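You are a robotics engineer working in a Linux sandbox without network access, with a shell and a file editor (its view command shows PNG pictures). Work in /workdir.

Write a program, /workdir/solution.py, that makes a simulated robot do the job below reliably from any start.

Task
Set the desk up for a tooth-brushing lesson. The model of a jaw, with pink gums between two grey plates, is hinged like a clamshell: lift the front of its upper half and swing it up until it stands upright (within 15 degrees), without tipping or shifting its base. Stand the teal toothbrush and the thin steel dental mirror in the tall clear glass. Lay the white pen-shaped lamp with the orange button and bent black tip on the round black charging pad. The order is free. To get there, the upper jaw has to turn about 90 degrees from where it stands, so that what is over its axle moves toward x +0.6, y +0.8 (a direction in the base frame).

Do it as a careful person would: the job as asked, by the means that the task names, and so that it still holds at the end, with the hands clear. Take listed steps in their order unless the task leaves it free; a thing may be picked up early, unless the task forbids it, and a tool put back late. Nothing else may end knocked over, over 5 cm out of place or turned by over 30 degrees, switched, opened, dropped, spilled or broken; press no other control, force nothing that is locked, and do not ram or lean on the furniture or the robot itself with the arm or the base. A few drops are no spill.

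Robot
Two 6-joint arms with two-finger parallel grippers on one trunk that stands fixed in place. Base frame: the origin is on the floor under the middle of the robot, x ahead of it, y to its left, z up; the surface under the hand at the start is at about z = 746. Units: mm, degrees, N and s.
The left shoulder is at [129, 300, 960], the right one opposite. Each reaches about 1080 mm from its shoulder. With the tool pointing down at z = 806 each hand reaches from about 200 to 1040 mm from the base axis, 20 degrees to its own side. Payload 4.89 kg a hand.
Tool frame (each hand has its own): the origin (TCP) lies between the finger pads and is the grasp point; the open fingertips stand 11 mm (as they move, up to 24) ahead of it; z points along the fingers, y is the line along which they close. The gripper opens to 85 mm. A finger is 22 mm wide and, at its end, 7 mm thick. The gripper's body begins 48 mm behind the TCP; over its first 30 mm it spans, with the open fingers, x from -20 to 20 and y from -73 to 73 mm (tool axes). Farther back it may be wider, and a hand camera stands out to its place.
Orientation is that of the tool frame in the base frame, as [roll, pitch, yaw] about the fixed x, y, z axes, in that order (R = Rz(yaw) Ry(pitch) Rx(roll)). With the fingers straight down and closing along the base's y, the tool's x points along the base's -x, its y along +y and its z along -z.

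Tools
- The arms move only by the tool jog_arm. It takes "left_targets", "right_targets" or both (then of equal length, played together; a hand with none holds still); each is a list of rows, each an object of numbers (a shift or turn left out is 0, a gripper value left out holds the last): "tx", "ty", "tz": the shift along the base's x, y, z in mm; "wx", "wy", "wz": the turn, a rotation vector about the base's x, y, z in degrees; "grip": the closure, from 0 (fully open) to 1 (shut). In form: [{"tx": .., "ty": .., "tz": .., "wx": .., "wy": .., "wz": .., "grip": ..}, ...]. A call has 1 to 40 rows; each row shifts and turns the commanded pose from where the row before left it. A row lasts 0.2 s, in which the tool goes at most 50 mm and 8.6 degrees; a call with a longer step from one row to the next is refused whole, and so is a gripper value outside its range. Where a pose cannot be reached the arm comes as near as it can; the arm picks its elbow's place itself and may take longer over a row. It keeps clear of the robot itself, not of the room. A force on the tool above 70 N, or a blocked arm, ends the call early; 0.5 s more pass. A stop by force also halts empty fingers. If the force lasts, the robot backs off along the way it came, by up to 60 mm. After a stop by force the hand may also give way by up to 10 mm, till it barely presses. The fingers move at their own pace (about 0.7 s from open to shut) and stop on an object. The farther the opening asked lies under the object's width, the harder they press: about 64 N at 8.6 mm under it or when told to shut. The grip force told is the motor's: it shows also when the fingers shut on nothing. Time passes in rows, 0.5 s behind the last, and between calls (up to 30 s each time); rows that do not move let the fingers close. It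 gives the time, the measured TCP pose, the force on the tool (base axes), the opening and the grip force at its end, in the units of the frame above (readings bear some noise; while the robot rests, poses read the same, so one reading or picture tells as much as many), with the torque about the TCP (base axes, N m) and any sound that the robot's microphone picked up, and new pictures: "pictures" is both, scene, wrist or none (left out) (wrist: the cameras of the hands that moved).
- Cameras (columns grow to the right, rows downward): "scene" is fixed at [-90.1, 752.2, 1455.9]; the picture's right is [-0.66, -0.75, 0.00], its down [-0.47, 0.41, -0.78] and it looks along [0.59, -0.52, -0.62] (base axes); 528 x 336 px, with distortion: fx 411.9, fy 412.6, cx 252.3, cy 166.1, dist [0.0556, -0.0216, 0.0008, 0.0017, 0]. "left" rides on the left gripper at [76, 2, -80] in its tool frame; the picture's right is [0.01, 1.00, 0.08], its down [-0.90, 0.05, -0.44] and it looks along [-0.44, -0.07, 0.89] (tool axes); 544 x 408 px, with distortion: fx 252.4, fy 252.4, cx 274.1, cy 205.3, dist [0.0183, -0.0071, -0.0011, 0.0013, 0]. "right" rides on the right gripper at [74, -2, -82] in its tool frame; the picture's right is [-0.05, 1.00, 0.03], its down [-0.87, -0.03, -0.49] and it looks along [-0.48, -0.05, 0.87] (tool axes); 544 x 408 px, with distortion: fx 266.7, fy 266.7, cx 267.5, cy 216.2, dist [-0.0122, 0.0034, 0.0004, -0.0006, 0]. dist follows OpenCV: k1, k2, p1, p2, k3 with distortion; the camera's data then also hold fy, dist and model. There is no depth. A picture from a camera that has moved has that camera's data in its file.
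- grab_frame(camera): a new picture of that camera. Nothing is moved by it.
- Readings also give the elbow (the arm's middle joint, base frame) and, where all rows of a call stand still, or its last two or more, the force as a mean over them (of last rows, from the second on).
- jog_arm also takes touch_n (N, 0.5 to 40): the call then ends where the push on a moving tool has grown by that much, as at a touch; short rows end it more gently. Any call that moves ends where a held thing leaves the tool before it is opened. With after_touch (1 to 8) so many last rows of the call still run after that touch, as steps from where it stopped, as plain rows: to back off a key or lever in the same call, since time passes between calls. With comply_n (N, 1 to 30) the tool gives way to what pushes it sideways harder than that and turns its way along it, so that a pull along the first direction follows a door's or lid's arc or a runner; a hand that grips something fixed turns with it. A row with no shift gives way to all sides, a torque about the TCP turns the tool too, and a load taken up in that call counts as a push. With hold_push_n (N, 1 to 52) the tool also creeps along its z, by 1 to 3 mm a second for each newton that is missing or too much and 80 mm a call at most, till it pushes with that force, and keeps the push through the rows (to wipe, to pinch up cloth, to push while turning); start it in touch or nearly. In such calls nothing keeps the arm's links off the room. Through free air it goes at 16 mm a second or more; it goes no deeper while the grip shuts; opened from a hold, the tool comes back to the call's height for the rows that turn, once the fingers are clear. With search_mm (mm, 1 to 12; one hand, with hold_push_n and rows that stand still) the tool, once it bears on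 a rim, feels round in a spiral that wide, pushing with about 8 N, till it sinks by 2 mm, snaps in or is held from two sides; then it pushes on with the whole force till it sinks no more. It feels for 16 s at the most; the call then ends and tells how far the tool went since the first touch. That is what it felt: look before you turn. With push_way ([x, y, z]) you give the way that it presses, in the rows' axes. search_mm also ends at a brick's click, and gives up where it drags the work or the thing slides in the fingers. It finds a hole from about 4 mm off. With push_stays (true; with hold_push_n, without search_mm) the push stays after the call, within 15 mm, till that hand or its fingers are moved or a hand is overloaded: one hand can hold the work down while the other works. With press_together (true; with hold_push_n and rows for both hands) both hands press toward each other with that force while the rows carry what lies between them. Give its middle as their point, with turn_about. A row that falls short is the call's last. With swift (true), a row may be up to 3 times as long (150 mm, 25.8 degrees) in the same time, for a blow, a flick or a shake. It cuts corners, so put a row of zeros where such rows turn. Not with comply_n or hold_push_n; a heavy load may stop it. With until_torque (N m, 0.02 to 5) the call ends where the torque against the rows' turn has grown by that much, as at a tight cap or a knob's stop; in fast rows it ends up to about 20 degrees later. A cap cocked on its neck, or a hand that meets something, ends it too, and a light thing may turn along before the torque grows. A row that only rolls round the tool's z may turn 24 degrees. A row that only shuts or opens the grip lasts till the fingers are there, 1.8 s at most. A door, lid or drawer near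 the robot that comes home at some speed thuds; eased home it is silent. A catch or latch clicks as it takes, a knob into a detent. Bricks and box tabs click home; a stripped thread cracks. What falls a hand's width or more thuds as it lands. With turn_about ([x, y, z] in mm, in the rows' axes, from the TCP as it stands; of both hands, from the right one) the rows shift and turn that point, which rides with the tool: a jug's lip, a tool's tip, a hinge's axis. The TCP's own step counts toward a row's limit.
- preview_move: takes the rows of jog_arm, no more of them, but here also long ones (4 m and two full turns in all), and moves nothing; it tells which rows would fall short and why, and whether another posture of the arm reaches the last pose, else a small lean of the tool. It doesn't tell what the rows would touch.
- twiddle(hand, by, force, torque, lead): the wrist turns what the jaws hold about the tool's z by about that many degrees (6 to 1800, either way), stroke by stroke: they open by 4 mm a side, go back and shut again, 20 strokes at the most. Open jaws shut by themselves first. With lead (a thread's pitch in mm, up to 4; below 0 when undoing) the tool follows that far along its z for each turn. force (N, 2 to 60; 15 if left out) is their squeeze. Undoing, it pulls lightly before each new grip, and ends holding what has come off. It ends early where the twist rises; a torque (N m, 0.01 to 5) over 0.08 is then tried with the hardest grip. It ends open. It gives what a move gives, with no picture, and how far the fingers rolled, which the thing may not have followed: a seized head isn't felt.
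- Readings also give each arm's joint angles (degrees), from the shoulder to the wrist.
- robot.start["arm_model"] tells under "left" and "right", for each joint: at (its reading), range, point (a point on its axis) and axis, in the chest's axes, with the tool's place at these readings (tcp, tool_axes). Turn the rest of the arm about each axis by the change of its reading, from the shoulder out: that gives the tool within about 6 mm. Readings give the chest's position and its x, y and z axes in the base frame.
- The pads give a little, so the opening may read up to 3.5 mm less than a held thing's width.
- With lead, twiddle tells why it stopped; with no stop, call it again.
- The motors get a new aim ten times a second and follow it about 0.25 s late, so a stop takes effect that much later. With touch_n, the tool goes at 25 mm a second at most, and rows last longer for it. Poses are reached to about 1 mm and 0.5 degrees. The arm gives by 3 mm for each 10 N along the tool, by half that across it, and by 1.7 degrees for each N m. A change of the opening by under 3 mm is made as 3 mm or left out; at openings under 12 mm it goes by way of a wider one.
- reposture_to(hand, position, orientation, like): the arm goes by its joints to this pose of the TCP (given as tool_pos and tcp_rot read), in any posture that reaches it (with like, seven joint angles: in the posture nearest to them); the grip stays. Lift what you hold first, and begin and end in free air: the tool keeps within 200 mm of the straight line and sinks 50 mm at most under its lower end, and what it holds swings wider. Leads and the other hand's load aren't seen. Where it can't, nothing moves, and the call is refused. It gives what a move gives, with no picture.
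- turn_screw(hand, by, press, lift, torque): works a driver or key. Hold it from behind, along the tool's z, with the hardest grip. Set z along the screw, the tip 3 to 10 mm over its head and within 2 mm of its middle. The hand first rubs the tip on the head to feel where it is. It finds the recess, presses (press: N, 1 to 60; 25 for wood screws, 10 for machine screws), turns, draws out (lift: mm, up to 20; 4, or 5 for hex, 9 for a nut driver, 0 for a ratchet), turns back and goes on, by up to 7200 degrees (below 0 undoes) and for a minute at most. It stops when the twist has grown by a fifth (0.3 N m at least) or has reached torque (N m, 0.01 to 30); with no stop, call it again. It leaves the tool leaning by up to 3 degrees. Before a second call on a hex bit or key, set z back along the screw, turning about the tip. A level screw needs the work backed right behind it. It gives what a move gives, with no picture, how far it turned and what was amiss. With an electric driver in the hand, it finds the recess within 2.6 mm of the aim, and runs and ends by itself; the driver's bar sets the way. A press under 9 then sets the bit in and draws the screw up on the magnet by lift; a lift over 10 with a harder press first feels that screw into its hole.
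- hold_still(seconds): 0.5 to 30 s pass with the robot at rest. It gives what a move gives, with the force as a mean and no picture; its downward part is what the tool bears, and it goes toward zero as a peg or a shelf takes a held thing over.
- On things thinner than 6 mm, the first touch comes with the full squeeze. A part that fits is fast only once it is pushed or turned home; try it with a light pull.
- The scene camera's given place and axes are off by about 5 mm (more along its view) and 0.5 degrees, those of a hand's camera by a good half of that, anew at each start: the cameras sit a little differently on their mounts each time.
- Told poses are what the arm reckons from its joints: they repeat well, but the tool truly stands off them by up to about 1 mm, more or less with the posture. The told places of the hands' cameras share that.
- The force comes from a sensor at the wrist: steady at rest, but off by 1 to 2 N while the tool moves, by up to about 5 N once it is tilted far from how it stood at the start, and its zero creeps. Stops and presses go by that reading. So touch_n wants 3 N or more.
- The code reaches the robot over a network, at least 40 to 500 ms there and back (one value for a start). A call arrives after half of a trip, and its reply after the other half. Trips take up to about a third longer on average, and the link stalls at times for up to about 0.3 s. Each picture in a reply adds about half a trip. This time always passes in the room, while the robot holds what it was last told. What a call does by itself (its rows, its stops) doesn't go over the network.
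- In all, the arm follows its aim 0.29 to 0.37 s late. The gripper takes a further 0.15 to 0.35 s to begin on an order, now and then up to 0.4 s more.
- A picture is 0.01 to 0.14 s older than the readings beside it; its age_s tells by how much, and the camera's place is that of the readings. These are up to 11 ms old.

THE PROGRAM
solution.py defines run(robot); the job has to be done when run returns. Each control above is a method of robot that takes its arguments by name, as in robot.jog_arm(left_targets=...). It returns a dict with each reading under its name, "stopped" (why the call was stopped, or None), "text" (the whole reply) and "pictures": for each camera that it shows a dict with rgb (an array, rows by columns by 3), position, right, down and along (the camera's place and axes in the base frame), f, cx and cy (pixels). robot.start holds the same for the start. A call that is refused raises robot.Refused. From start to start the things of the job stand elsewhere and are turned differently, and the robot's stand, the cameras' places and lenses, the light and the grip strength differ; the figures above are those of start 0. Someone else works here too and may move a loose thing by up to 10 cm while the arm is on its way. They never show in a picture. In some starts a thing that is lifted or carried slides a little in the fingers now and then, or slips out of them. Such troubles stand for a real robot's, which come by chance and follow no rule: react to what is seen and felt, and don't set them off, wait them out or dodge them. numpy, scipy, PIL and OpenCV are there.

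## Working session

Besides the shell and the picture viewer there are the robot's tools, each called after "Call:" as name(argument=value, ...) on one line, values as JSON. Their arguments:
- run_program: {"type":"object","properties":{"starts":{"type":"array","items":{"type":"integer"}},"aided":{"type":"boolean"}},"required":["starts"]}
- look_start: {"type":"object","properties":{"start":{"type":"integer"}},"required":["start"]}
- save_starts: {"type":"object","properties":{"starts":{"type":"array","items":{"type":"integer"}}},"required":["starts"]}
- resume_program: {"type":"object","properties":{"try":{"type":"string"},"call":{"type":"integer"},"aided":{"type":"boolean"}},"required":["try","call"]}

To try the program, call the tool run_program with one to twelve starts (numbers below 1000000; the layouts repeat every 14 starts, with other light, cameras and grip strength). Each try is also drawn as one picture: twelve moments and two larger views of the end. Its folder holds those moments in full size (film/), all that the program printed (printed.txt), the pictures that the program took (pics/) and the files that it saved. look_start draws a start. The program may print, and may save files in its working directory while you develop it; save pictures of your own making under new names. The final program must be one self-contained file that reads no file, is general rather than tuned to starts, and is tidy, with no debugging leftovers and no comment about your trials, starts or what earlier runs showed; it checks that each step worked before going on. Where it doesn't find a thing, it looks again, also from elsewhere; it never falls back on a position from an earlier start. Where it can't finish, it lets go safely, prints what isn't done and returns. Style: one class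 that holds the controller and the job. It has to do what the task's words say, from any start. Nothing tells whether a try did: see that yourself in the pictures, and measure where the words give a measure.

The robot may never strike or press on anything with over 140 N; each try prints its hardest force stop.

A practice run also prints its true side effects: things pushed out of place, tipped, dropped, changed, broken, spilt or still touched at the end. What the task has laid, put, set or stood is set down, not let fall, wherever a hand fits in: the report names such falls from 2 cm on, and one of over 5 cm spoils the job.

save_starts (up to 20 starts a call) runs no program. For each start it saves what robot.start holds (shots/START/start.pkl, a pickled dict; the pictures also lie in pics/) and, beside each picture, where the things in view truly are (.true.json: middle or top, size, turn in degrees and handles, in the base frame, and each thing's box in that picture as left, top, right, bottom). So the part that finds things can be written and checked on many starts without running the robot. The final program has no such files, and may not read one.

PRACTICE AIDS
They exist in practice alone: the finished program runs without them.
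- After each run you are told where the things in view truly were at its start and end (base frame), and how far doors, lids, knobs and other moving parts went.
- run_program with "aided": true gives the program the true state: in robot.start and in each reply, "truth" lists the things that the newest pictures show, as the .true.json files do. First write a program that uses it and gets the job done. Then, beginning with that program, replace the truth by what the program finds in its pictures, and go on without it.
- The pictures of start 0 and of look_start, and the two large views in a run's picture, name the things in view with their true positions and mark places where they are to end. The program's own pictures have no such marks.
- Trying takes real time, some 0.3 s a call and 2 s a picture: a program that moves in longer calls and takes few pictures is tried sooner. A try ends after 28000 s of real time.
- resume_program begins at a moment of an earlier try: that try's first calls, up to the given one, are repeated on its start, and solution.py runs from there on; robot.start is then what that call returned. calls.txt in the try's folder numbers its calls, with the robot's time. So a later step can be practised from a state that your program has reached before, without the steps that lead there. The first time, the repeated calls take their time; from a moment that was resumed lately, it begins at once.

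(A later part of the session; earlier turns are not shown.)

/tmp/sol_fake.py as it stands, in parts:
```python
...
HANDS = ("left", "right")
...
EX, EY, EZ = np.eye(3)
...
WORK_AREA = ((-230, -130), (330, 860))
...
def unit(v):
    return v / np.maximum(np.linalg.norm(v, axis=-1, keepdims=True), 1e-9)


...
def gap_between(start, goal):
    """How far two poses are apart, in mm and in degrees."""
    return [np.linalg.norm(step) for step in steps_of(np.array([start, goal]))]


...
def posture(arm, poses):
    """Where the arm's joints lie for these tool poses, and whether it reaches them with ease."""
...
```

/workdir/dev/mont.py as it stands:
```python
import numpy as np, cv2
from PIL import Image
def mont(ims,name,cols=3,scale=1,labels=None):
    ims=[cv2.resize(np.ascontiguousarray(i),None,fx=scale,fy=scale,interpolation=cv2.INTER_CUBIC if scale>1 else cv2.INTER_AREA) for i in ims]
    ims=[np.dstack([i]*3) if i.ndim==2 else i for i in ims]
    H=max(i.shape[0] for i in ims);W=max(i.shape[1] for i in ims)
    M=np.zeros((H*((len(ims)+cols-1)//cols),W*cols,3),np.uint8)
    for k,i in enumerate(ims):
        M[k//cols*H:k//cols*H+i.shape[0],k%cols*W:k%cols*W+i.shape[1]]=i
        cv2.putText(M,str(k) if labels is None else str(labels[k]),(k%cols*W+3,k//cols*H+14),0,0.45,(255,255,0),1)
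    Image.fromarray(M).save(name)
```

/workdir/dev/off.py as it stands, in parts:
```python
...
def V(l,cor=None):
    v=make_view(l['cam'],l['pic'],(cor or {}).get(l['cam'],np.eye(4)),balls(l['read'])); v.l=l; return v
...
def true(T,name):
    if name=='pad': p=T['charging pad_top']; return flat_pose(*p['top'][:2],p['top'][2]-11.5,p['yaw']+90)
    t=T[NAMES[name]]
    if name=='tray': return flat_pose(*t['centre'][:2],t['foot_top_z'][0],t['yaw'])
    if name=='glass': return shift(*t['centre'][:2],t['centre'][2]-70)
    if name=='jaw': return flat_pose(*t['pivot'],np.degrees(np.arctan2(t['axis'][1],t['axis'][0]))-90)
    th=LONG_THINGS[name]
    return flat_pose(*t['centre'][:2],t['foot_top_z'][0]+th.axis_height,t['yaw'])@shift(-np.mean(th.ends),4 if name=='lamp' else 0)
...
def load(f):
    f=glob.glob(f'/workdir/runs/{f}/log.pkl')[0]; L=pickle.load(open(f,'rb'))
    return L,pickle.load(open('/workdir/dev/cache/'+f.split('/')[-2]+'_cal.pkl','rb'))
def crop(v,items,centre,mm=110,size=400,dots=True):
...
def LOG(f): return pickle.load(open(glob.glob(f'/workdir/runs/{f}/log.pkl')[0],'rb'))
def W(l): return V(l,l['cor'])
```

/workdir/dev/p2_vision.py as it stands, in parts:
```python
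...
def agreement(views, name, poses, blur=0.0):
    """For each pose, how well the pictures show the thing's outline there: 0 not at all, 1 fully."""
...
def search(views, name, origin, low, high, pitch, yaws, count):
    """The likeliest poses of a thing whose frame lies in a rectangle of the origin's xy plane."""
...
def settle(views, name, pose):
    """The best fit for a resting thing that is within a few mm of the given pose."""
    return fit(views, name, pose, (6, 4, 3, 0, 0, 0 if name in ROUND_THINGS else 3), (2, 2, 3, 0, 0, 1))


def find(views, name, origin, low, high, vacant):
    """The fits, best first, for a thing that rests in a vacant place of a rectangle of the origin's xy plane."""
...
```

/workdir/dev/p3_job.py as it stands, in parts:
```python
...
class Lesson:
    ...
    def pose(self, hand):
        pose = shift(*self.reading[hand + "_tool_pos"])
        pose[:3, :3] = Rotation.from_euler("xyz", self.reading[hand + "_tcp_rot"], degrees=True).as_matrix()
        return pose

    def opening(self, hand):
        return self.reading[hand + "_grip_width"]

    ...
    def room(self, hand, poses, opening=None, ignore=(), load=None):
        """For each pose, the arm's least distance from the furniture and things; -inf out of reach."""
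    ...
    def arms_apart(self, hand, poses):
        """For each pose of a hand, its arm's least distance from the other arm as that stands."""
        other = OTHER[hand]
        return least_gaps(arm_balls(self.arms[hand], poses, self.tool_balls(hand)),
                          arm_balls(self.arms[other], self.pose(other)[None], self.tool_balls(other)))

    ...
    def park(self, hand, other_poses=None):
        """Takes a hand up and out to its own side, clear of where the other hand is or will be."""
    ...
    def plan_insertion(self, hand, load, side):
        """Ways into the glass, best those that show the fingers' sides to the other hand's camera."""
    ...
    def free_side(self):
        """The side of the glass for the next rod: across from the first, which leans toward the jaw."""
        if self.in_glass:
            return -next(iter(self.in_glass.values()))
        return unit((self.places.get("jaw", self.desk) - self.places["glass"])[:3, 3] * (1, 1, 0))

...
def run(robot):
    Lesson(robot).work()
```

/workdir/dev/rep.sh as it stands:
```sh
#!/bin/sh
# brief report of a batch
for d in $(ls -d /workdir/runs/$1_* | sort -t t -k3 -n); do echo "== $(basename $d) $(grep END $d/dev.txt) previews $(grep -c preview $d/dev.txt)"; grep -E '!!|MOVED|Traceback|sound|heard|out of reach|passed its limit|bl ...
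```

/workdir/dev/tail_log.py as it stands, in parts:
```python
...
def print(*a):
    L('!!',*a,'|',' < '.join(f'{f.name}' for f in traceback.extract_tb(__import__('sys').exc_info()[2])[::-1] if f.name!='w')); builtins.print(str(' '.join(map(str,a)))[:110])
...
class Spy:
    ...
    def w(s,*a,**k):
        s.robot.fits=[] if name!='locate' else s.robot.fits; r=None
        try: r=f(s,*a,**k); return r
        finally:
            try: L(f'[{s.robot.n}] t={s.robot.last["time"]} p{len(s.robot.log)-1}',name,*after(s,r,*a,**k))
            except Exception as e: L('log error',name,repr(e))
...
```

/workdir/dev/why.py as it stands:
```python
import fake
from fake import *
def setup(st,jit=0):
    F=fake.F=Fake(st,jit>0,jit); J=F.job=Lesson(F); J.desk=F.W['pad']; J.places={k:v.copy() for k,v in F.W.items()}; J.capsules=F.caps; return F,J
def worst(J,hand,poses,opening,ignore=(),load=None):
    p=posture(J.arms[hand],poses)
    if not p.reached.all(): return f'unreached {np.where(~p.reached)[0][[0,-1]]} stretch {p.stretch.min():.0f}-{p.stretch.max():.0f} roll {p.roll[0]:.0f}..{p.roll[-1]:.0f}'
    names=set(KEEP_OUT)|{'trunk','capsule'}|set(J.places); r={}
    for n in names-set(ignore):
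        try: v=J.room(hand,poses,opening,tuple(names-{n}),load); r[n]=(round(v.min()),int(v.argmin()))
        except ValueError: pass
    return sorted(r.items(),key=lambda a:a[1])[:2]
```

Call:
run_program(starts=[15,16,17,18,19,22,25,26,27], aided=true)

```text
start 15: the program ran to its end; ended at 389 s after 206 calls; force stops 0; side effects: none; picture: runs/009_start15/film.png
truly, at the start (base frame, mm): upper jaw middle [487.0, 156.0, 792.0], turned to -0.0 degrees (shut 0.0, open 95.0); toothbrush middle [470.0, 285.0, 752.0], turned 159.0 degrees; tall glass middle [568.0, 25.0, 815.0], turned 164.0 degrees; mouth mirror middle [520.0, 515.0, 752.0], turned 84.0 degrees; curing light middle [483.0, 0.0, 755.0], turned -103.0 degrees; charging pad top [508.0, -194.0, 756.0], turned -94.0 degrees; cement capsule middle [572.0, 302.0, 751.0], turned 170.0 degrees; jaw model middle [495.0, 155.0, 769.0], turned -94.0 degrees; cement capsule middle [625.0, 339.0, 751.0], turned -176.0 degrees; instrument tray middle [495.0, 507.0, 751.0], turned 170.0 degrees; mixing time dial middle [743.0, 275.0, 814.0], turned to -50.0 degrees (shut -50.0, open 50.0); curing light button middle [487.0, 0.0, 768.0], slid to -0.0 (shut 0.0, open 2.0)
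truly, at the end (base frame, mm): upper jaw middle [539.0, 153.0, 841.0], turned to 88.6 degrees (shut 0.0, open 95.0); toothbrush middle [583.0, 19.0, 844.0], turned -30.0 degrees; tall glass middle [568.0, 25.0, 815.0], turned 164.0 degrees; mouth mirror middle [556.0, 36.0, 828.0], turned 169.0 degrees; curing light middle [510.0, -173.0, 767.0], turned 92.0 degrees; charging pad top [508.0, -194.0, 756.0], turned -94.0 degrees; bath lid middle [491.0, -464.0, 940.0], turned -94.0 degrees; ultrasonic bath middle [491.0, -464.0, 834.0], turned -94.0 degrees; curing light button middle [506.0, -174.0, 780.0], slid to -0.0 (shut 0.0, open 2.0); instrument tray middle [495.0, 506.0, 751.0], turned 170.0 degrees; cement capsule middle [572.0, 302.0, 751.0], turned 170.0 degrees; charging pad middle [508.0, -194.0, 750.0], turned -94.0 degrees; ultrasonic bath timer knob middle [392.0, -491.0, 776.0], turned to 0.0 degrees (shut 0.0, open 270.0); microwave time dial middle [609.0, 772.0, 1061.0], turned to 0.0 degrees (shut 0.0, open 330.0); cement capsule middle [625.0, 339.0, 751.0], turned -176.0 degrees
truly, parts that move: upper jaw turns from 0 (shut) to 95 (open) degrees: -0 at the start, -0 to 88.6 on the way, 88.6 at the end; mixing time dial turns from -50 (shut) to 50 (open) degrees: -50 at the start, -50 to -50 on the way, -50 at the end; curing light button slides from 0 (shut) to 2 (open) mm: -0 at the start, -0 to -0 on the way, -0 at the end; sterilising start button slides from 0 (shut) to 2 (open) mm: -0 at the start, -0 to -0 on the way, -0 at the end; microwave time dial turns from 0 (shut) to 330 (open) degrees: 0 at the start, 0 to 0 on the way, 0 at the end; sterilising box drawer slides from 0 (shut) to 125 (open) mm: 0 at the start, 0 to 0 on the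 way, 0 at the end; mixer start button slides from 0 (shut) to 2 (open) mm: -0 at the start, -0 to -0 on the way, -0 at the end; capsule mixer hood turns from 0 (shut) to 85 (open) degrees: -0 at the start, -0 to -0 on the way, -0 at the end

start 16: the program ran to its end; ended at 446 s after 214 calls; force stops 0; side effects: none; picture: runs/009_start16/film.png
truly, at the start (base frame, mm): upper jaw middle [458.0, 146.0, 801.0], turned to -0.0 degrees (shut 0.0, open 95.0); toothbrush middle [385.0, 199.0, 761.0], turned 91.0 degrees; tall glass middle [381.0, 35.0, 823.0], turned 36.0 degrees; mouth mirror middle [479.0, 505.0, 761.0], turned 77.0 degrees; curing light middle [556.0, 56.0, 764.0], turned -7.0 degrees; charging pad top [478.0, -196.0, 765.0], turned -94.0 degrees; curing light button middle [556.0, 60.0, 777.0], slid to -0.0 (shut 0.0, open 2.0); sterilising start button middle [769.0, 380.0, 861.0], slid to -0.0 (shut 0.0, open 2.0); microwave time dial middle [578.0, 771.0, 1070.0], turned to 0.0 degrees (shut 0.0, open 330.0); jaw model middle [466.0, 145.0, 778.0], turned -94.0 degrees; mixing time dial middle [713.0, 273.0, 823.0], turned to -50.0 degrees (shut -50.0, open 50.0); charging pad middle [478.0, -196.0, 759.0], turned -94.0 degrees; microwave start button middle [586.0, 748.0, 963.0], slid to -0.0 (shut 0.0, open 2.0); cement capsule middle [595.0, 337.0, 760.0], turned -176.0 degrees; capsule mixer hood middle [799.0, 222.0, 867.0], turned to -0.0 degrees (shut 0.0, open 85.0); cement capsule middle [615.0, 289.0, 760.0], turned -126.0 degrees
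truly, at the end (base frame, mm): upper jaw middle [509.0, 143.0, 850.0], turned to 88.1 degrees (shut 0.0, open 95.0); toothbrush middle [393.0, 42.0, 853.0], turned 45.0 degrees; tall glass middle [381.0, 35.0, 823.0], turned 36.0 degrees; mouth mirror middle [373.0, 28.0, 837.0], turned -143.0 degrees; curing light middle [486.0, -177.0, 776.0], turned 84.0 degrees; charging pad top [478.0, -196.0, 765.0], turned -94.0 degrees; bath lid middle [461.0, -466.0, 949.0], turned -94.0 degrees; ultrasonic bath middle [461.0, -466.0, 843.0], turned -94.0 degrees; curing light button middle [481.0, -177.0, 789.0], slid to -0.0 (shut 0.0, open 2.0); charging pad middle [478.0, -196.0, 759.0], turned -94.0 degrees; instrument tray middle [468.0, 496.0, 760.0], turned 176.0 degrees; ultrasonic bath timer knob middle [363.0, -493.0, 785.0], turned to 0.0 degrees (shut 0.0, open 270.0); cement capsule middle [541.0, 259.0, 760.0], turned -177.0 degrees
truly, parts that move: upper jaw turns from 0 (shut) to 95 (open) degrees: -0 at the start, -0 to 88.1 on the way, 88.1 at the end; curing light button slides from 0 (shut) to 2 (open) mm: -0 at the start, -0 to -0 on the way, -0 at the end; sterilising start button slides from 0 (shut) to 2 (open) mm: -0 at the start, -0 to -0 on the way, -0 at the end; microwave time dial turns from 0 (shut) to 330 (open) degrees: 0 at the start, 0 to 0 on the way, 0 at the end; mixing time dial turns from -50 (shut) to 50 (open) degrees: -50 at the start, -50 to -50 on the way, -50 at the end; microwave start button slides from 0 (shut) to 2 (open) mm: -0 at the start, -0 to -0 on the way, -0 at the end; capsule mixer hood turns from 0 (shut) to 85 (open) degrees: -0 at the start, -0 to -0 on the way, -0 at the end; sterilising box drawer slides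 from 0 (shut) to 125 (open) mm: 0 at the start, 0 to 0 on the way, 0 at the end

start 17: the program ran to its end; ended at 616 s after 254 calls; force stops 0; side effects: none; picture: runs/009_start17/film.png
truly, at the start (base frame, mm): upper jaw middle [483.0, 150.0, 793.0], turned to -0.0 degrees (shut 0.0, open 95.0); toothbrush middle [492.0, 311.0, 752.0], turned 136.0 degrees; tall glass middle [510.0, 44.0, 815.0], turned -129.0 degrees; mouth mirror middle [507.0, 515.0, 752.0], turned -102.0 degrees; curing light middle [383.0, -26.0, 756.0], turned -85.0 degrees; charging pad top [513.0, -185.0, 756.0], turned -94.0 degrees; microwave time dial middle [605.0, 783.0, 1061.0], turned to 0.0 degrees (shut 0.0, open 330.0); microwave start button middle [613.0, 760.0, 954.0], slid to -0.0 (shut 0.0, open 2.0); microwave stop button middle [616.0, 804.0, 954.0], slid to -0.0 (shut 0.0, open 2.0); charging pad middle [513.0, -185.0, 751.0], turned -94.0 degrees; bath lid middle [499.0, -454.0, 940.0], turned -94.0 degrees; instrument tray middle [497.0, 530.0, 752.0], turned 170.0 degrees; curing light button middle [387.0, -24.0, 769.0], slid to -0.0 (shut 0.0, open 2.0); sterilising start button middle [799.0, 394.0, 853.0], slid to -0.0 (shut 0.0, open 2.0); cement capsule middle [565.0, 337.0, 752.0], turned -116.0 degrees; cement capsule middle [626.0, 349.0, 752.0], turned -176.0 degrees
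truly, at the end (base frame, mm): upper jaw middle [534.0, 157.0, 841.0], turned to 87.9 degrees (shut 0.0, open 95.0); toothbrush middle [516.0, 51.0, 844.0], turned 66.0 degrees; tall glass middle [510.0, 44.0, 815.0], turned -129.0 degrees; mouth mirror middle [506.0, 46.0, 827.0], turned -109.0 degrees; curing light middle [510.0, -201.0, 767.0], turned -86.0 degrees; charging pad top [513.0, -185.0, 756.0], turned -94.0 degrees; bath lid middle [499.0, -454.0, 940.0], turned -94.0 degrees; ultrasonic bath middle [499.0, -454.0, 835.0], turned -94.0 degrees; ultrasonic bath timer knob middle [400.0, -482.0, 777.0], turned to 0.0 degrees (shut 0.0, open 270.0); jaw model middle [493.0, 152.0, 770.0], turned -83.0 degrees; ultrasonic bath power button middle [403.0, -543.0, 771.0], slid to -0.0 (shut 0.0, open 2.0); cement capsule middle [565.0, 337.0, 752.0], turned -116.0 degrees; cement capsule middle [610.0, 263.0, 752.0], turned -139.0 degrees; curing light button middle [514.0, -199.0, 780.0], slid to -0.0 (shut 0.0, open 2.0); cement capsule middle [626.0, 349.0, 752.0], turned -176.0 degrees; cement capsule middle [640.0, 221.0, 752.0], turned -150.0 degrees
truly, parts that move: upper jaw turns from 0 (shut) to 95 (open) degrees: -0 at the start, -0 to 88.2 on the way, 87.9 at the end; microwave time dial turns from 0 (shut) to 330 (open) degrees: 0 at the start, 0 to 0 on the way, 0 at the end; microwave start button slides from 0 (shut) to 2 (open) mm: -0 at the start, -0 to -0 on the way, -0 at the end; microwave stop button slides from 0 (shut) to 2 (open) mm: -0 at the start, -0 to -0 on the way, -0 at the end; curing light button slides from 0 (shut) to 2 (open) mm: -0 at the start, -0 to -0 on the way, -0 at the end; sterilising start button slides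 from 0 (shut) to 2 (open) mm: -0 at the start, -0 to -0 on the way, -0 at the end; mixing time dial turns from -50 (shut) to 50 (open) degrees: -50 at the start, -50 to -50 on the way, -50 at the end; mixer start button slides from 0 (shut) to 2 (open) mm: -0 at the start, -0 to -0 on the way, -0 at the end
Setback: there is no room or reach for the hand
Setback: there is no room or reach for the hand
Setback: there is no room or reach for the hand
Setback: there is no room or reach for the hand
Setback: there is no room or reach for the hand

start 18: the program ran to its end; ended at 565 s after 261 calls; force stops 0; side effects: none; picture: runs/009_start18/film.png
truly, at the start (base frame, mm): upper jaw middle [842.0, -436.0, 802.0], turned to -0.0 degrees (shut 0.0, open 95.0); toothbrush middle [933.0, -336.0, 762.0], turned -3.0 degrees; tall glass middle [899.0, -681.0, 824.0], turned -41.0 degrees; mouth mirror middle [1096.0, -252.0, 762.0], turned 38.0 degrees; curing light middle [714.0, -581.0, 765.0], turned -29.0 degrees; charging pad top [602.0, -699.0, 766.0], turned -140.0 degrees; bath lid middle [397.0, -875.0, 950.0], turned -140.0 degrees
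truly, at the end (base frame, mm): upper jaw middle [845.0, -489.0, 850.0], turned to 89.9 degrees (shut 0.0, open 95.0); toothbrush middle [904.0, -687.0, 853.0], turned 89.0 degrees; tall glass middle [900.0, -681.0, 824.0], turned -41.0 degrees; mouth mirror middle [889.0, -666.0, 838.0], turned 87.0 degrees; curing light middle [590.0, -710.0, 777.0], turned -119.0 degrees; charging pad top [602.0, -699.0, 766.0], turned -140.0 degrees; bath lid middle [397.0, -875.0, 950.0], turned -140.0 degrees; curing light button middle [594.0, -711.0, 789.0], slid to -0.0 (shut 0.0, open 2.0); ultrasonic bath middle [397.0, -875.0, 844.0], turned -140.0 degrees; charging pad middle [602.0, -699.0, 760.0], turned -140.0 degrees; ultrasonic bath timer knob middle [309.0, -823.0, 786.0], turned to 0.0 degrees (shut 0.0, open 270.0)
truly, parts that move: upper jaw turns from 0 (shut) to 95 (open) degrees: -0 at the start, -0 to 89.9 on the way, 89.9 at the end; curing light button slides from 0 (shut) to 2 (open) mm: -0 at the start, -0 to -0 on the way, -0 at the end; wax heat dial turns from 0 (shut) to 120 (open) degrees: 0 at the start, 0 to 0 on the way, 0 at the end; mixer start button slides from 0 (shut) to 2 (open) mm: -0 at the start, -0 to -0 on the way, -0 at the end; mixing time dial turns from -50 (shut) to 50 (open) degrees: -50 at the start, -50 to -50 on the way, -50 at the end; capsule mixer hood turns from 0 (shut) to 85 (open) degrees: -0 at the start, -0 to -0 on the way, -0 at the end; sterilising start button slides from 0 (shut) to 2 (open) mm: -0 at the start, -0 to -0 on the way, -0 at the end; sterilising box drawer slides from 0 (shut) to 125 (open) mm: 0 at the start, 0 to 0 on the way, 0 at the end
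Setback: the fingers missed the mirror
Setback: there is no room or reach for the hand

start 19: the program ran to its end; ended at 617 s after 321 calls; force stops 0; side effects: none; picture: runs/009_start19/film.png
truly, at the start (base frame, mm): upper jaw middle [485.0, 127.0, 793.0], turned to -0.0 degrees (shut 0.0, open 95.0); toothbrush middle [497.0, 320.0, 753.0], turned 0.0 degrees; tall glass middle [663.0, 136.0, 815.0], turned 176.0 degrees; mouth mirror middle [545.0, 456.0, 753.0], turned 98.0 degrees; curing light middle [482.0, 25.0, 756.0], turned 16.0 degrees; charging pad top [498.0, -212.0, 757.0], turned -96.0 degrees; curing light button middle [480.0, 28.0, 769.0], slid to -0.0 (shut 0.0, open 2.0); sterilising start button middle [807.0, 354.0, 853.0], slid to -0.0 (shut 0.0, open 2.0); cement capsule middle [575.0, 261.0, 752.0], turned -117.0 degrees; cement capsule middle [632.0, 317.0, 752.0], turned -178.0 degrees; jaw model middle [492.0, 133.0, 770.0], turned -53.0 degrees; mixing time dial middle [748.0, 250.0, 815.0], turned to -50.0 degrees (shut -50.0, open 50.0); cement capsule middle [644.0, 285.0, 752.0], turned -179.0 degrees; instrument tray middle [515.0, 477.0, 752.0], turned 175.0 degrees; cement capsule middle [587.0, 197.0, 752.0], turned 134.0 degrees; charging pad middle [498.0, -212.0, 751.0], turned -96.0 degrees
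truly, at the end (base frame, mm): upper jaw middle [526.0, 160.0, 842.0], turned to 89.4 degrees (shut 0.0, open 95.0); toothbrush middle [655.0, 143.0, 844.0], turned -22.0 degrees; tall glass middle [663.0, 136.0, 815.0], turned 176.0 degrees; mouth mirror middle [667.0, 128.0, 827.0], turned -8.0 degrees; curing light middle [503.0, -226.0, 768.0], turned -58.0 degrees; charging pad top [498.0, -212.0, 757.0], turned -96.0 degrees; bath lid middle [472.0, -481.0, 941.0], turned -96.0 degrees; curing light button middle [506.0, -223.0, 781.0], slid to -0.0 (shut 0.0, open 2.0); ultrasonic bath middle [472.0, -481.0, 835.0], turned -96.0 degrees; charging pad middle [498.0, -212.0, 751.0], turned -96.0 degrees; jaw model middle [492.0, 133.0, 770.0], turned -52.0 degrees; cement capsule middle [575.0, 261.0, 752.0], turned -117.0 degrees; cement capsule middle [587.0, 197.0, 752.0], turned 134.0 degrees; cement capsule middle [632.0, 317.0, 752.0], turned -178.0 degrees; ultrasonic bath timer knob middle [373.0, -505.0, 777.0], turned to 0.0 degrees (shut 0.0, open 270.0); cement capsule middle [644.0, 285.0, 752.0], turned -179.0 degrees
truly, parts that move: upper jaw turns from 0 (shut) to 95 (open) degrees: -0 at the start, -0 to 89.4 on the way, 89.4 at the end; curing light button slides from 0 (shut) to 2 (open) mm: -0 at the start, -0 to -0 on the way, -0 at the end; sterilising start button slides from 0 (shut) to 2 (open) mm: -0 at the start, -0 to -0 on the way, -0 at the end; mixing time dial turns from -50 (shut) to 50 (open) degrees: -50 at the start, -50 to -50 on the way, -50 at the end; sterilising box drawer slides from 0 (shut) to 125 (open) mm: 0 at the start, 0 to 0 on the way, 0 at the end; mixer start button slides from 0 (shut) to 2 (open) mm: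 -0 at the start, -0 to -0 on the way, -0 at the end; capsule mixer hood turns from 0 (shut) to 85 (open) degrees: -0 at the start, -0 to -0 on the way, -0 at the end; ultrasonic bath timer knob turns from 0 (shut) to 270 (open) degrees: 0 at the start, 0 to 0 on the way, 0 at the end
Setback: the glass is not to be seen
Setback: the lamp is no longer where it was

start 22: the program ran to its end; ended at 421 s after 210 calls; force stops 0; side effects: none; picture: runs/009_start22/film.png
truly, at the start (base frame, mm): upper jaw middle [448.0, 232.0, 795.0], turned to -0.0 degrees (shut 0.0, open 95.0); toothbrush middle [424.0, 427.0, 755.0], turned 178.0 degrees; tall glass middle [491.0, 133.0, 817.0], turned 87.0 degrees; mouth mirror middle [441.0, 600.0, 755.0], turned 107.0 degrees; curing light middle [427.0, 26.0, 758.0], turned -161.0 degrees; charging pad top [523.0, -93.0, 759.0], turned -85.0 degrees; microwave time dial middle [473.0, 878.0, 1064.0], turned to 0.0 degrees (shut 0.0, open 330.0); curing light button middle [429.0, 22.0, 771.0], slid to -0.0 (shut 0.0, open 2.0); microwave start button middle [483.0, 857.0, 956.0], slid to -0.0 (shut 0.0, open 2.0); microwave stop button middle [480.0, 900.0, 956.0], slid to -0.0 (shut 0.0, open 2.0); charging pad middle [523.0, -93.0, 753.0], turned -85.0 degrees; jaw model middle [456.0, 236.0, 772.0], turned -69.0 degrees; sterilising start button middle [721.0, 521.0, 855.0], slid to -0.0 (shut 0.0, open 2.0); instrument tray middle [414.0, 612.0, 754.0], turned -171.0 degrees; cement capsule middle [548.0, 290.0, 754.0], turned -115.0 degrees; wax heat dial middle [736.0, 172.0, 774.0], turned to 0.0 degrees (shut 0.0, open 120.0)
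truly, at the end (base frame, mm): upper jaw middle [497.0, 252.0, 843.0], turned to 87.4 degrees (shut 0.0, open 95.0); toothbrush middle [502.0, 149.0, 846.0], turned 60.0 degrees; tall glass middle [491.0, 133.0, 817.0], turned 87.0 degrees; mouth mirror middle [483.0, 136.0, 830.0], turned -114.0 degrees; curing light middle [512.0, -103.0, 770.0], turned -116.0 degrees; charging pad top [523.0, -93.0, 759.0], turned -85.0 degrees; bath lid middle [548.0, -362.0, 943.0], turned -85.0 degrees; ultrasonic bath middle [548.0, -362.0, 837.0], turned -85.0 degrees; cement capsule middle [512.0, 381.0, 754.0], turned 162.0 degrees; ultrasonic bath timer knob middle [455.0, -404.0, 779.0], turned to 0.0 degrees (shut 0.0, open 270.0); jaw model middle [459.0, 237.0, 772.0], turned -69.0 degrees; cement capsule middle [556.0, 452.0, 754.0], turned -167.0 degrees; cement capsule middle [548.0, 290.0, 754.0], turned -115.0 degrees; mixer start button middle [695.0, 313.0, 812.0], slid to -0.0 (shut 0.0, open 2.0); curing light button middle [516.0, -104.0, 782.0], slid to -0.0 (shut 0.0, open 2.0); cement capsule middle [613.0, 389.0, 754.0], turned -157.0 degrees
truly, parts that move: upper jaw turns from 0 (shut) to 95 (open) degrees: -0 at the start, -0 to 87.4 on the way, 87.4 at the end; microwave time dial turns from 0 (shut) to 330 (open) degrees: 0 at the start, 0 to 0 on the way, 0 at the end; curing light button slides from 0 (shut) to 2 (open) mm: -0 at the start, -0 to -0 on the way, -0 at the end; microwave start button slides from 0 (shut) to 2 (open) mm: -0 at the start, -0 to -0 on the way, -0 at the end; microwave stop button slides from 0 (shut) to 2 (open) mm: -0 at the start, -0 to -0 on the way, -0 at the end; sterilising start button slides from 0 (shut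) to 2 (open) mm: -0 at the start, -0 to -0 on the way, -0 at the end; wax heat dial turns from 0 (shut) to 120 (open) degrees: 0 at the start, 0 to 0 on the way, 0 at the end; mixing time dial turns from -50 (shut) to 50 (open) degrees: -50 at the start, -50 to -50 on the way, -50 at the end

start 25: the program ran to its end; ended at 522 s after 214 calls; force stops 0; side effects: none; picture: runs/009_start25/film.png
truly, at the start (base frame, mm): upper jaw middle [496.0, 152.0, 794.0], turned to -0.0 degrees (shut 0.0, open 95.0); toothbrush middle [421.0, 248.0, 754.0], turned -105.0 degrees; tall glass middle [719.0, 12.0, 817.0], turned 157.0 degrees; mouth mirror middle [546.0, 510.0, 754.0], turned 80.0 degrees; curing light middle [535.0, 64.0, 758.0], turned -3.0 degrees; charging pad top [501.0, -196.0, 758.0], turned -96.0 degrees; microwave time dial middle [628.0, 768.0, 1063.0], turned to 0.0 degrees (shut 0.0, open 330.0); microwave start button middle [635.0, 745.0, 956.0], slid to -0.0 (shut 0.0, open 2.0); microwave stop button middle [639.0, 789.0, 956.0], slid to -0.0 (shut 0.0, open 2.0); sterilising start button middle [808.0, 372.0, 854.0], slid to -0.0 (shut 0.0, open 2.0)
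truly, at the end (base frame, mm): upper jaw middle [550.0, 157.0, 843.0], turned to 88.4 degrees (shut 0.0, open 95.0); toothbrush middle [732.0, 3.0, 846.0], turned -30.0 degrees; tall glass middle [719.0, 12.0, 817.0], turned 157.0 degrees; mouth mirror middle [707.0, 23.0, 831.0], turned 126.0 degrees; curing light middle [515.0, -181.0, 769.0], turned 56.0 degrees; charging pad top [501.0, -196.0, 758.0], turned -96.0 degrees; bath lid middle [477.0, -465.0, 942.0], turned -96.0 degrees; jaw model middle [508.0, 153.0, 772.0], turned -86.0 degrees; cement capsule middle [577.0, 283.0, 754.0], turned 143.0 degrees; ultrasonic bath middle [477.0, -465.0, 837.0], turned -96.0 degrees; cement capsule middle [633.0, 333.0, 754.0], turned -178.0 degrees
truly, parts that move: upper jaw turns from 0 (shut) to 95 (open) degrees: -0 at the start, -0 to 88.5 on the way, 88.4 at the end; microwave time dial turns from 0 (shut) to 330 (open) degrees: 0 at the start, 0 to 0 on the way, 0 at the end; microwave start button slides from 0 (shut) to 2 (open) mm: -0 at the start, -0 to -0 on the way, -0 at the end; microwave stop button slides from 0 (shut) to 2 (open) mm: -0 at the start, -0 to -0 on the way, -0 at the end; sterilising start button slides from 0 (shut) to 2 (open) mm: -0 at the start, -0 to -0 on the way, -0 at the end; mixing time dial turns from -50 (shut) to 50 (open) degrees: -50 at the start, -50 to -50 on the way, -50 at the end; sterilising box drawer slides from 0 (shut) to 125 (open) mm: 0 at the start, 0 to 0 on the way, 0 at the end; mixer start button slides from 0 (shut) to 2 (open) mm: -0 at the start, -0 to -0 on the way, -0 at the end

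start 26: the program ran to its end; ended at 392 s after 210 calls; force stops 0; side effects: none; picture: runs/009_start26/film.png
truly, at the start (base frame, mm): upper jaw middle [413.0, 182.0, 805.0], turned to -0.0 degrees (shut 0.0, open 95.0); toothbrush middle [412.0, 294.0, 765.0], turned -155.0 degrees; tall glass middle [641.0, 47.0, 827.0], turned -51.0 degrees; mouth mirror middle [410.0, 525.0, 765.0], turned 86.0 degrees; curing light middle [480.0, 37.0, 768.0], turned 164.0 degrees; charging pad top [483.0, -151.0, 769.0], turned -87.0 degrees; sterilising start button middle [705.0, 455.0, 865.0], slid to -0.0 (shut 0.0, open 2.0); microwave time dial middle [471.0, 821.0, 1074.0], turned to 0.0 degrees (shut 0.0, open 330.0); microwave start button middle [481.0, 800.0, 966.0], slid to -0.0 (shut 0.0, open 2.0); instrument sterilising box middle [751.0, 552.0, 810.0], turned -87.0 degrees; microwave stop button middle [479.0, 844.0, 966.0], slid to -0.0 (shut 0.0, open 2.0); mixing time dial middle [662.0, 343.0, 827.0], turned to -50.0 degrees (shut -50.0, open 50.0); sterilising box drawer middle [699.0, 550.0, 782.0], slid to 0.0 (shut 0.0, open 125.0); curing light button middle [480.0, 33.0, 781.0], slid to -0.0 (shut 0.0, open 2.0); instrument sterilising box plug middle [907.0, 559.0, 957.0], turned -87.0 degrees; cement capsule middle [538.0, 392.0, 764.0], turned -169.0 degrees
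truly, at the end (base frame, mm): upper jaw middle [460.0, 203.0, 853.0], turned to 89.8 degrees (shut 0.0, open 95.0); toothbrush middle [649.0, 41.0, 856.0], turned 142.0 degrees; tall glass middle [641.0, 48.0, 827.0], turned -51.0 degrees; mouth mirror middle [630.0, 57.0, 841.0], turned 147.0 degrees; curing light middle [474.0, -164.0, 780.0], turned -106.0 degrees; charging pad top [483.0, -151.0, 769.0], turned -87.0 degrees; bath lid middle [497.0, -420.0, 953.0], turned -87.0 degrees; jaw model middle [420.0, 187.0, 782.0], turned -68.0 degrees; cement capsule middle [511.0, 273.0, 764.0], turned -141.0 degrees; mixing time dial middle [662.0, 343.0, 827.0], turned to -50.0 degrees (shut -50.0, open 50.0); mixer start button middle [670.0, 248.0, 822.0], slid to -0.0 (shut 0.0, open 2.0); cement capsule middle [539.0, 360.0, 764.0], turned -169.0 degrees; cement capsule middle [581.0, 322.0, 764.0], turned -175.0 degrees; cement capsule middle [538.0, 392.0, 764.0], turned -169.0 degrees; capsule mixer hood middle [754.0, 302.0, 871.0], turned to -0.0 degrees (shut 0.0, open 85.0); sterilising start button middle [705.0, 455.0, 865.0], slid to -0.0 (shut 0.0, open 2.0)
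truly, parts that move: upper jaw turns from 0 (shut) to 95 (open) degrees: -0 at the start, -0 to 89.8 on the way, 89.8 at the end; sterilising start button slides from 0 (shut) to 2 (open) mm: -0 at the start, -0 to -0 on the way, -0 at the end; microwave time dial turns from 0 (shut) to 330 (open) degrees: 0 at the start, 0 to 0 on the way, 0 at the end; microwave start button slides from 0 (shut) to 2 (open) mm: -0 at the start, -0 to -0 on the way, -0 at the end; microwave stop button slides from 0 (shut) to 2 (open) mm: -0 at the start, -0 to -0 on the way, -0 at the end; mixing time dial turns from -50 (shut) to 50 (open) degrees: -50 at the start, -50 to -50 on the way, -50 at the end; sterilising box drawer slides from 0 (shut) to 125 (open) mm: 0 at the start, 0 to 0 on the way, 0 at the end; curing light button slides from 0 (shut) to 2 (open) mm: -0 at the start, -0 to -0 on the way, -0 at the end

start 27: the program ran to its end; ended at 488 s after 242 calls; force stops 0; side effects: none; picture: runs/009_start27/film.png
truly, at the start (base frame, mm): upper jaw middle [480.0, 180.0, 805.0], turned to -0.0 degrees (shut 0.0, open 95.0); toothbrush middle [426.0, 339.0, 764.0], turned -166.0 degrees; tall glass middle [566.0, 34.0, 827.0], turned -111.0 degrees; mouth mirror middle [509.0, 529.0, 764.0], turned -110.0 degrees; curing light middle [424.0, -34.0, 768.0], turned -12.0 degrees; charging pad top [500.0, -171.0, 768.0], turned -94.0 degrees; curing light button middle [423.0, -30.0, 781.0], slid to -0.0 (shut 0.0, open 2.0); charging pad middle [500.0, -171.0, 763.0], turned -94.0 degrees; jaw model middle [487.0, 175.0, 782.0], turned -122.0 degrees; cement capsule middle [558.0, 283.0, 764.0], turned -162.0 degrees; cement capsule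 middle [587.0, 208.0, 764.0], turned 144.0 degrees; wax heat dial middle [752.0, 57.0, 784.0], turned to 0.0 degrees (shut 0.0, open 120.0); bath lid middle [482.0, -440.0, 952.0], turned -94.0 degrees
truly, at the end (base frame, mm): upper jaw middle [523.0, 153.0, 853.0], turned to 89.9 degrees (shut 0.0, open 95.0); toothbrush middle [581.0, 43.0, 856.0], turned 24.0 degrees; tall glass middle [567.0, 32.0, 827.0], turned -108.0 degrees; mouth mirror middle [566.0, 30.0, 839.0], turned -76.0 degrees; curing light middle [517.0, -176.0, 779.0], turned -11.0 degrees; charging pad top [500.0, -171.0, 768.0], turned -94.0 degrees; bath lid middle [482.0, -440.0, 952.0], turned -94.0 degrees; ultrasonic bath middle [482.0, -440.0, 847.0], turned -94.0 degrees; curing light button middle [516.0, -171.0, 792.0], slid to -0.0 (shut 0.0, open 2.0); ultrasonic bath timer knob middle [383.0, -467.0, 789.0], turned to 0.0 degrees (shut 0.0, open 270.0); charging pad middle [500.0, -171.0, 763.0], turned -94.0 degrees
truly, parts that move: upper jaw turns from 0 (shut) to 95 (open) degrees: -0 at the start, -0 to 89.9 on the way, 89.9 at the end; curing light button slides from 0 (shut) to 2 (open) mm: -0 at the start, -0 to -0 on the way, -0 at the end; wax heat dial turns from 0 (shut) to 120 (open) degrees: 0 at the start, 0 to 0 on the way, 0 at the end; sterilising start button slides from 0 (shut) to 2 (open) mm: -0 at the start, -0 to -0 on the way, -0 at the end; microwave start button slides from 0 (shut) to 2 (open) mm: -0 at the start, -0 to -0 on the way, -0 at the end; mixing time dial turns from -50 (shut) to 50 (open) degrees: -50 at the start, -50 to -50 on the way, -50 at the end; microwave time dial turns from 0 (shut) to 330 (open) degrees: 0 at the start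, 0 to 0 on the way, 0 at the end; mixer start button slides from 0 (shut) to 2 (open) mm: -0 at the start, -0 to -0 on the way, -0 at the end
Setback: the mirror is no longer where it was
```

```bash
cd /workdir; dev/rep.sh 009; grep -h stands_in runs/009*/dev.txt | sed "s/.*stands_in_glass//; s/\[.*standing [a-z]*',//" | paste - - - 
```

```text
== 009_start15 END t 389.2 cpu 50 pics 42 previews 0
== 009_start16 END t 446.1 cpu 55 pics 42 previews 0
      1    MOVED mouth mirror [376.0, 31.0, 837.0] -139.0 -> [373.0, 28.0, 837.0] -143.0 tilt 89 calls 189..204
== 009_start17 END t 616.1 cpu 303 pics 54 previews 0
      5 !! Setback: there is no room or reach for the hand | approach < lower_into_glass < stand < stand < <lambda> < attempt
      1    MOVED mouth mirror [506.0, 39.0, 828.0] -119.0 -> [506.0, 46.0, 827.0] -109.0 tilt 85 calls 227..242
== 009_start18 END t 564.9 cpu 63 pics 51 previews 0
      1 !! Setback: the fingers missed the mirror | pick < stand < stand < <lambda> < attempt
      1    MOVED mouth mirror [1096.0, -252.0, 762.0] 38.0 -> [1107.0, -223.0, 762.0] 37.0 tilt 0 calls 93..105
      1 !! Setback: there is no room or reach for the hand | approach < lower_into_glass < stand < stand < <lambda> < attempt
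== 009_start19 END t 617.0 cpu 87 pics 70 previews 15
      1 !! Setback: the glass is not to be seen | locate < survey < attempt
      1    MOVED curing light [482.0, 25.0, 756.0] 16.0 -> [454.0, -29.0, 756.0] 18.0 tilt 0 calls 104..107
      1 !! Setback: the lamp is no longer where it was | confirm < pick < lay_lamp < attempt
== 009_start22 END t 421.4 cpu 55 pics 42 previews 0
      1    MOVED jaw model [456.0, 236.0, 772.0] -69.0 -> [459.0, 237.0, 772.0] -69.0 tilt 0 calls 68..79
      1    MOVED mouth mirror [486.0, 129.0, 831.0] -116.0 -> [483.0, 136.0, 830.0] -114.0 tilt 91 calls 185..200
== 009_start25 END t 522.2 cpu 53 pics 42 previews 0
      1    MOVED jaw model [504.0, 152.0, 772.0] -86.0 -> [508.0, 153.0, 772.0] -86.0 tilt 0 calls 66..77
== 009_start26 END t 392.0 cpu 52 pics 42 previews 0
== 009_start27 END t 487.4 cpu 57 pics 47 previews 0
      1    MOVED mouth mirror [509.0, 529.0, 764.0] -110.0 -> [491.0, 553.0, 764.0] -111.0 tilt 0 calls 114..117
      1 !! Setback: the mirror is no longer where it was | confirm < pick < stand < stand < <lambda> < attempt
      1    MOVED mouth mirror [561.0, 31.0, 840.0] -132.0 -> [566.0, 30.0, 839.0] -76.0 tilt 74 calls 216..232
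 mirror True  0.33)]	 mirror True  0.35)]	 toothbrush True  0.79)]
 mirror True  0.33)]	 mirror True  0.4)]	 toothbrush True  0.77)]
 mirror False  0.24)]	 mirror True  0.37)]	 toothbrush True  0.74)]
 mirror True  0.33)]	 mirror True  0.5)]	 toothbrush True  0.73)]
 mirror True  0.34)]	 mirror True  0.46)]	 toothbrush True  0.74)]
 mirror False  0.27)]	 mirror True  0.36)]	 toothbrush True  0.77)]
 mirror False  0.23)]	 mirror True  0.48)]	 toothbrush True  0.77)]
 mirror False  0.25)]	 mirror True  0.44)]	 toothbrush True  0.74)]
 mirror True  0.31)]	 mirror True  0.52)]	 toothbrush True  0.73)]
```

```bash
cd /workdir; ls runs | tail -10 | tr '\n' ' '; echo; echo == 17; grep -B3 -m2 '!!' runs/009_start17/dev.txt | cut -c1-170; echo == 18; grep -B6 '!!' runs/009_start18/dev.txt | cut -c1-150; echo == 19; head -7 runs/009_start19/dev.txt | cut -c1-200
```

```text
008_start9 009_start15 009_start16 009_start17 009_start18 009_start19 009_start22 009_start25 009_start26 009_start27 
== 17
[189] t=336.1 p38 measure_load toothbrush right [0.76, 0.65] axis [ -0.2   0.1 -57.3] centre [-1.4  0.6 88.8] err [-1.8  0.3  1.4]
[189] t=336.1 p38 confirm glass [('glass', 0.56)] [-0.2  0.2 -0.6  0. ]
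[189] t=336.1 p38 lower_into_glass ended None cpu 51
!! Setback: there is no room or reach for the hand | approach < lower_into_glass < stand < stand < <lambda> < attempt
[195] t=348.4 p40 inspect glass True [('glass', 0.63)] [-0.3 -0.2 -0.3  0. ]
[195] t=348.4 p40 lower_into_glass ended None cpu 108
!! Setback: there is no room or reach for the hand | approach < lower_into_glass < stand < stand < <lambda> < attempt
== 18
[93] t=195.0 p24 confirm mirror [('mirror', 0.67)] [-2.3 -0.2  0.9  0.6]
   [94] t=197.6 right ask=14 w=14.0 gf=0.9 pos=[1055.5, -284.9, 831.8] F=[-0.6, -0.2, 1.3]  
   [97] t=204.4 right ask=nan w=14.0 gf=0.0 pos=[1055.6, -285.0, 787.6] F=[-0.4, -0.4, 1.5] stopped in row 10 (right hand): the force on the tool chan
   [98] t=206.2 right ask=0 w=0.0 gf=76.1 pos=[1055.7, -285.0, 787.5] F=[-0.9, -0.5, 0.7]  
   [99] t=207.8 right ask=14 w=14.0 gf=0.1 pos=[1055.7, -285.0, 787.6] F=[-0.9, -0.4, 0.9]  
[101] t=212.3 p24 pick ended None cpu 38
!! Setback: the fingers missed the mirror | pick < stand < stand < <lambda> < attempt
--
[141] t=304.9 p31 measure_load mirror left [0.47, 0.42] axis [-57.3  -0.    1.3] centre [-3.4 -0.2 11.4] err [3.4 0.9 0.1]
   [142] t=307.6 right ask=38 w=37.6 gf=0.3 pos=[607.6, -537.8, 1100.1] F=[-1.8, 0.2, 2.0]  
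   [147] t=318.4 right ask=0 w=2.8 gf=90.2 pos=[690.1, -490.8, 1084.8] F=[1.1, -1.1, -0.2]  
   [148] t=320.1 left ask=38 w=38.0 gf=0.1 pos=[666.4, -440.6, 1017.0] F=[-1.1, -1.0, -1.7]  
[150] t=324.9 p31 hand_over ended right cpu 43
[150] t=324.9 p31 lower_into_glass ended None cpu 43
!! Setback: there is no room or reach for the hand | approach < lower_into_glass < stand < stand < <lambda> < attempt
== 19
[61] t=112.2 p18 inspect glass False [('glass', 0.26)] False
[75] t=137.9 p22 inspect glass False [('glass', 0.27)] False
[75] t=137.9 p22 survey 
    pad [-1.6  3.9  0.3  0.1] 
    tray [  -0.5    1.5    0.  -180. ] 
    jaw [-0.3 -0.1  0.8  0.5] 
    lamp [-0.9  0.   0.1  0. ] 
```

```bash
cd /workdir/dev; cat > t1.py <<'EOF'
from off import *
L=LOG('009_start19'); ims=[]; lab=[]
g=true(L[30]['T'],'glass')
for k in list(range(1,13)):
    l=L[k]; v=W(L[k]) if k>8 else V(l,L[9]['cor']); s=agreement([v],'glass',g[None])[0]
    ims.append(crop(v,[('glass',g)],g[:3,3]+70*EZ,110,size=260,dots=False)); lab.append(f'{k} {s:.2f}')
mont(ims,'a.png',6,labels=lab)
vs=[V(l,L[9]['cor']) for l in L[1:9]]
print('true',g[:3,3],settle(vs,'glass',g).score)
for r in find(vs,'glass',L[9]['desk'],*WORK_AREA,lambda n,p:1): print(r.pose[:3,3],r.score)
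print([round(float(np.linalg.norm((p-g)[:2,3]))) for p in search(vs,'glass',L[9]['desk'],*WORK_AREA,2.0,[0],40)])
EOF
python t1.py
```

```text
true [663. 136. 745.] 0.3916319736968831
[731.4 145.7 746.5] 0.16311369384494226
[ 445.5 -179.3  742.2] 0.15665870672178553
[485.7 104.8 743.2] 0.14647574110830874
[840.  157.3 739.8] 0.1203911088629237
[368, 466, 127, 308, 326, 344, 436, 153, 138, 299, 74, 169, 71, 178, 168, 180, 414, 119, 39, 60, 445, 327, 396, 416, 499, 426, 187, 367, 383, 56, 376, 442, 143, 261, 406, 327, 151, 458, 469, 367]
```

View /workdir/dev/a.png

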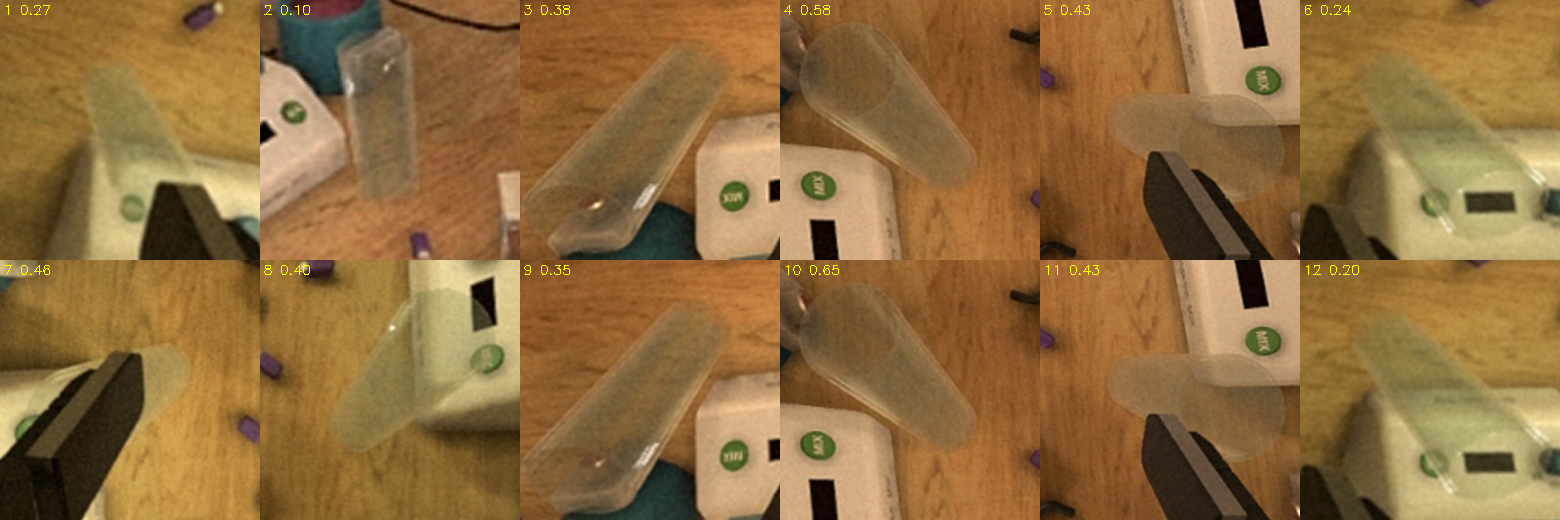

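```bash
cd /workdir/dev; cat >> why.py <<'EOF'
def restore(run,k):
    l=pickle.load(open(f'/workdir/runs/{run}/log.pkl','rb'))[k]; F,J=setup(int(run.split('start')[1])%14)
    J.reading=l['read']; J.desk=l['desk']; J.places=l['places']; J.jaw_angle=l['T'].get('upper jaw',{}).get('now',88)
    for h in HANDS: F.P[h]=J.pose(h); F.w[h]=J.opening(h)
    for h,(n,p) in l['loads'].items(): J.loads[h]=Record(name=n,pose=p,by_head=abs(p[2,0])>.8)
    return F,J,l
EOF
cat > t4.py <<'EOF'
from why import *
for k in (38,40):
    F,J,l=restore('009_start17',k); J.in_glass={'mirror':unit((np.array(l['T']['mouth mirror']['centre'])-J.places['glass'][:3,3])*(1,1,0))}
    P=J.plan_insertion('right',J.loads['right'],J.free_side()); p=P[0]
    print(len(P),'apart',J.arms_apart('right',p.poses),'now',J.arms_apart('right',J.pose('right')[None]),'room',J.room('right',p.poses[:1]),J.room('right',J.pose('right')[None]),'left',J.pose('left')[:3,2:].T.ravel(),worst(J,'left',J.pose('left')[None],85))
    a=J.pose('left'); t=time.time(); J.park('left',p.poses); print('park moved',gap_between(a,J.pose('left')),time.time()-t)
    q=posture(J.arms['left'],a[None]); print(q.stretch,q.roll,q.wrist-J.arms['left'].base)
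EOF
python t4.py; grep -A4 -m2 '!!' ../runs/009_start18/dev.txt | tail -4 | cut -c1-170
```

```text
372 apart [60.8 35.1  9.6 25.7] now [60.1] room [8.5] [8.6] left [   0.7   -0.5   -0.5  429.7   76.3 1041.3] [('glass', (132, 0)), ('jaw', (166, 0))]
park moved [np.float64(0.0), np.float64(0.0)] 1.9289846420288086
[247.] [12.] [[ 145.1 -212.8  112.2]]
372 apart [ 42.7  29.1  -5.9 -36.1] now [42.2] room [8.5] [10.4] left [  0.4   0.6  -0.7 408.8 -43.5 928.9] [('trunk', (60, 0)), ('glass', (81, 0))]
park moved [np.float64(0.0), np.float64(0.0)] 3.239163637161255
[575.] [105.4] [[ 204.5 -524.2  178.7]]
[159] t=350.9 p33 inspect glass True [('glass', 0.84)] [-0.   0.2  1.3  0. ]
[165] t=360.5 p35 measure_load mirror right [0.68, 0.56] axis [  0.1   0.4 -57.3] centre [ 2.3 -0.3 84. ] err [0.6 1.5 0.8]
[165] t=360.5 p35 confirm glass [('glass', 0.51)] [ 0.2  1.1 -0.1  0. ]
   [174] t=382.8 right ask=nan w=3.2 gf=90.6 pos=[878.9, -669.0, 921.5] F=[-0.3, -0.5, 1.0] stopped in row 15 (right hand): the force on the tool changed by as much as wa
```

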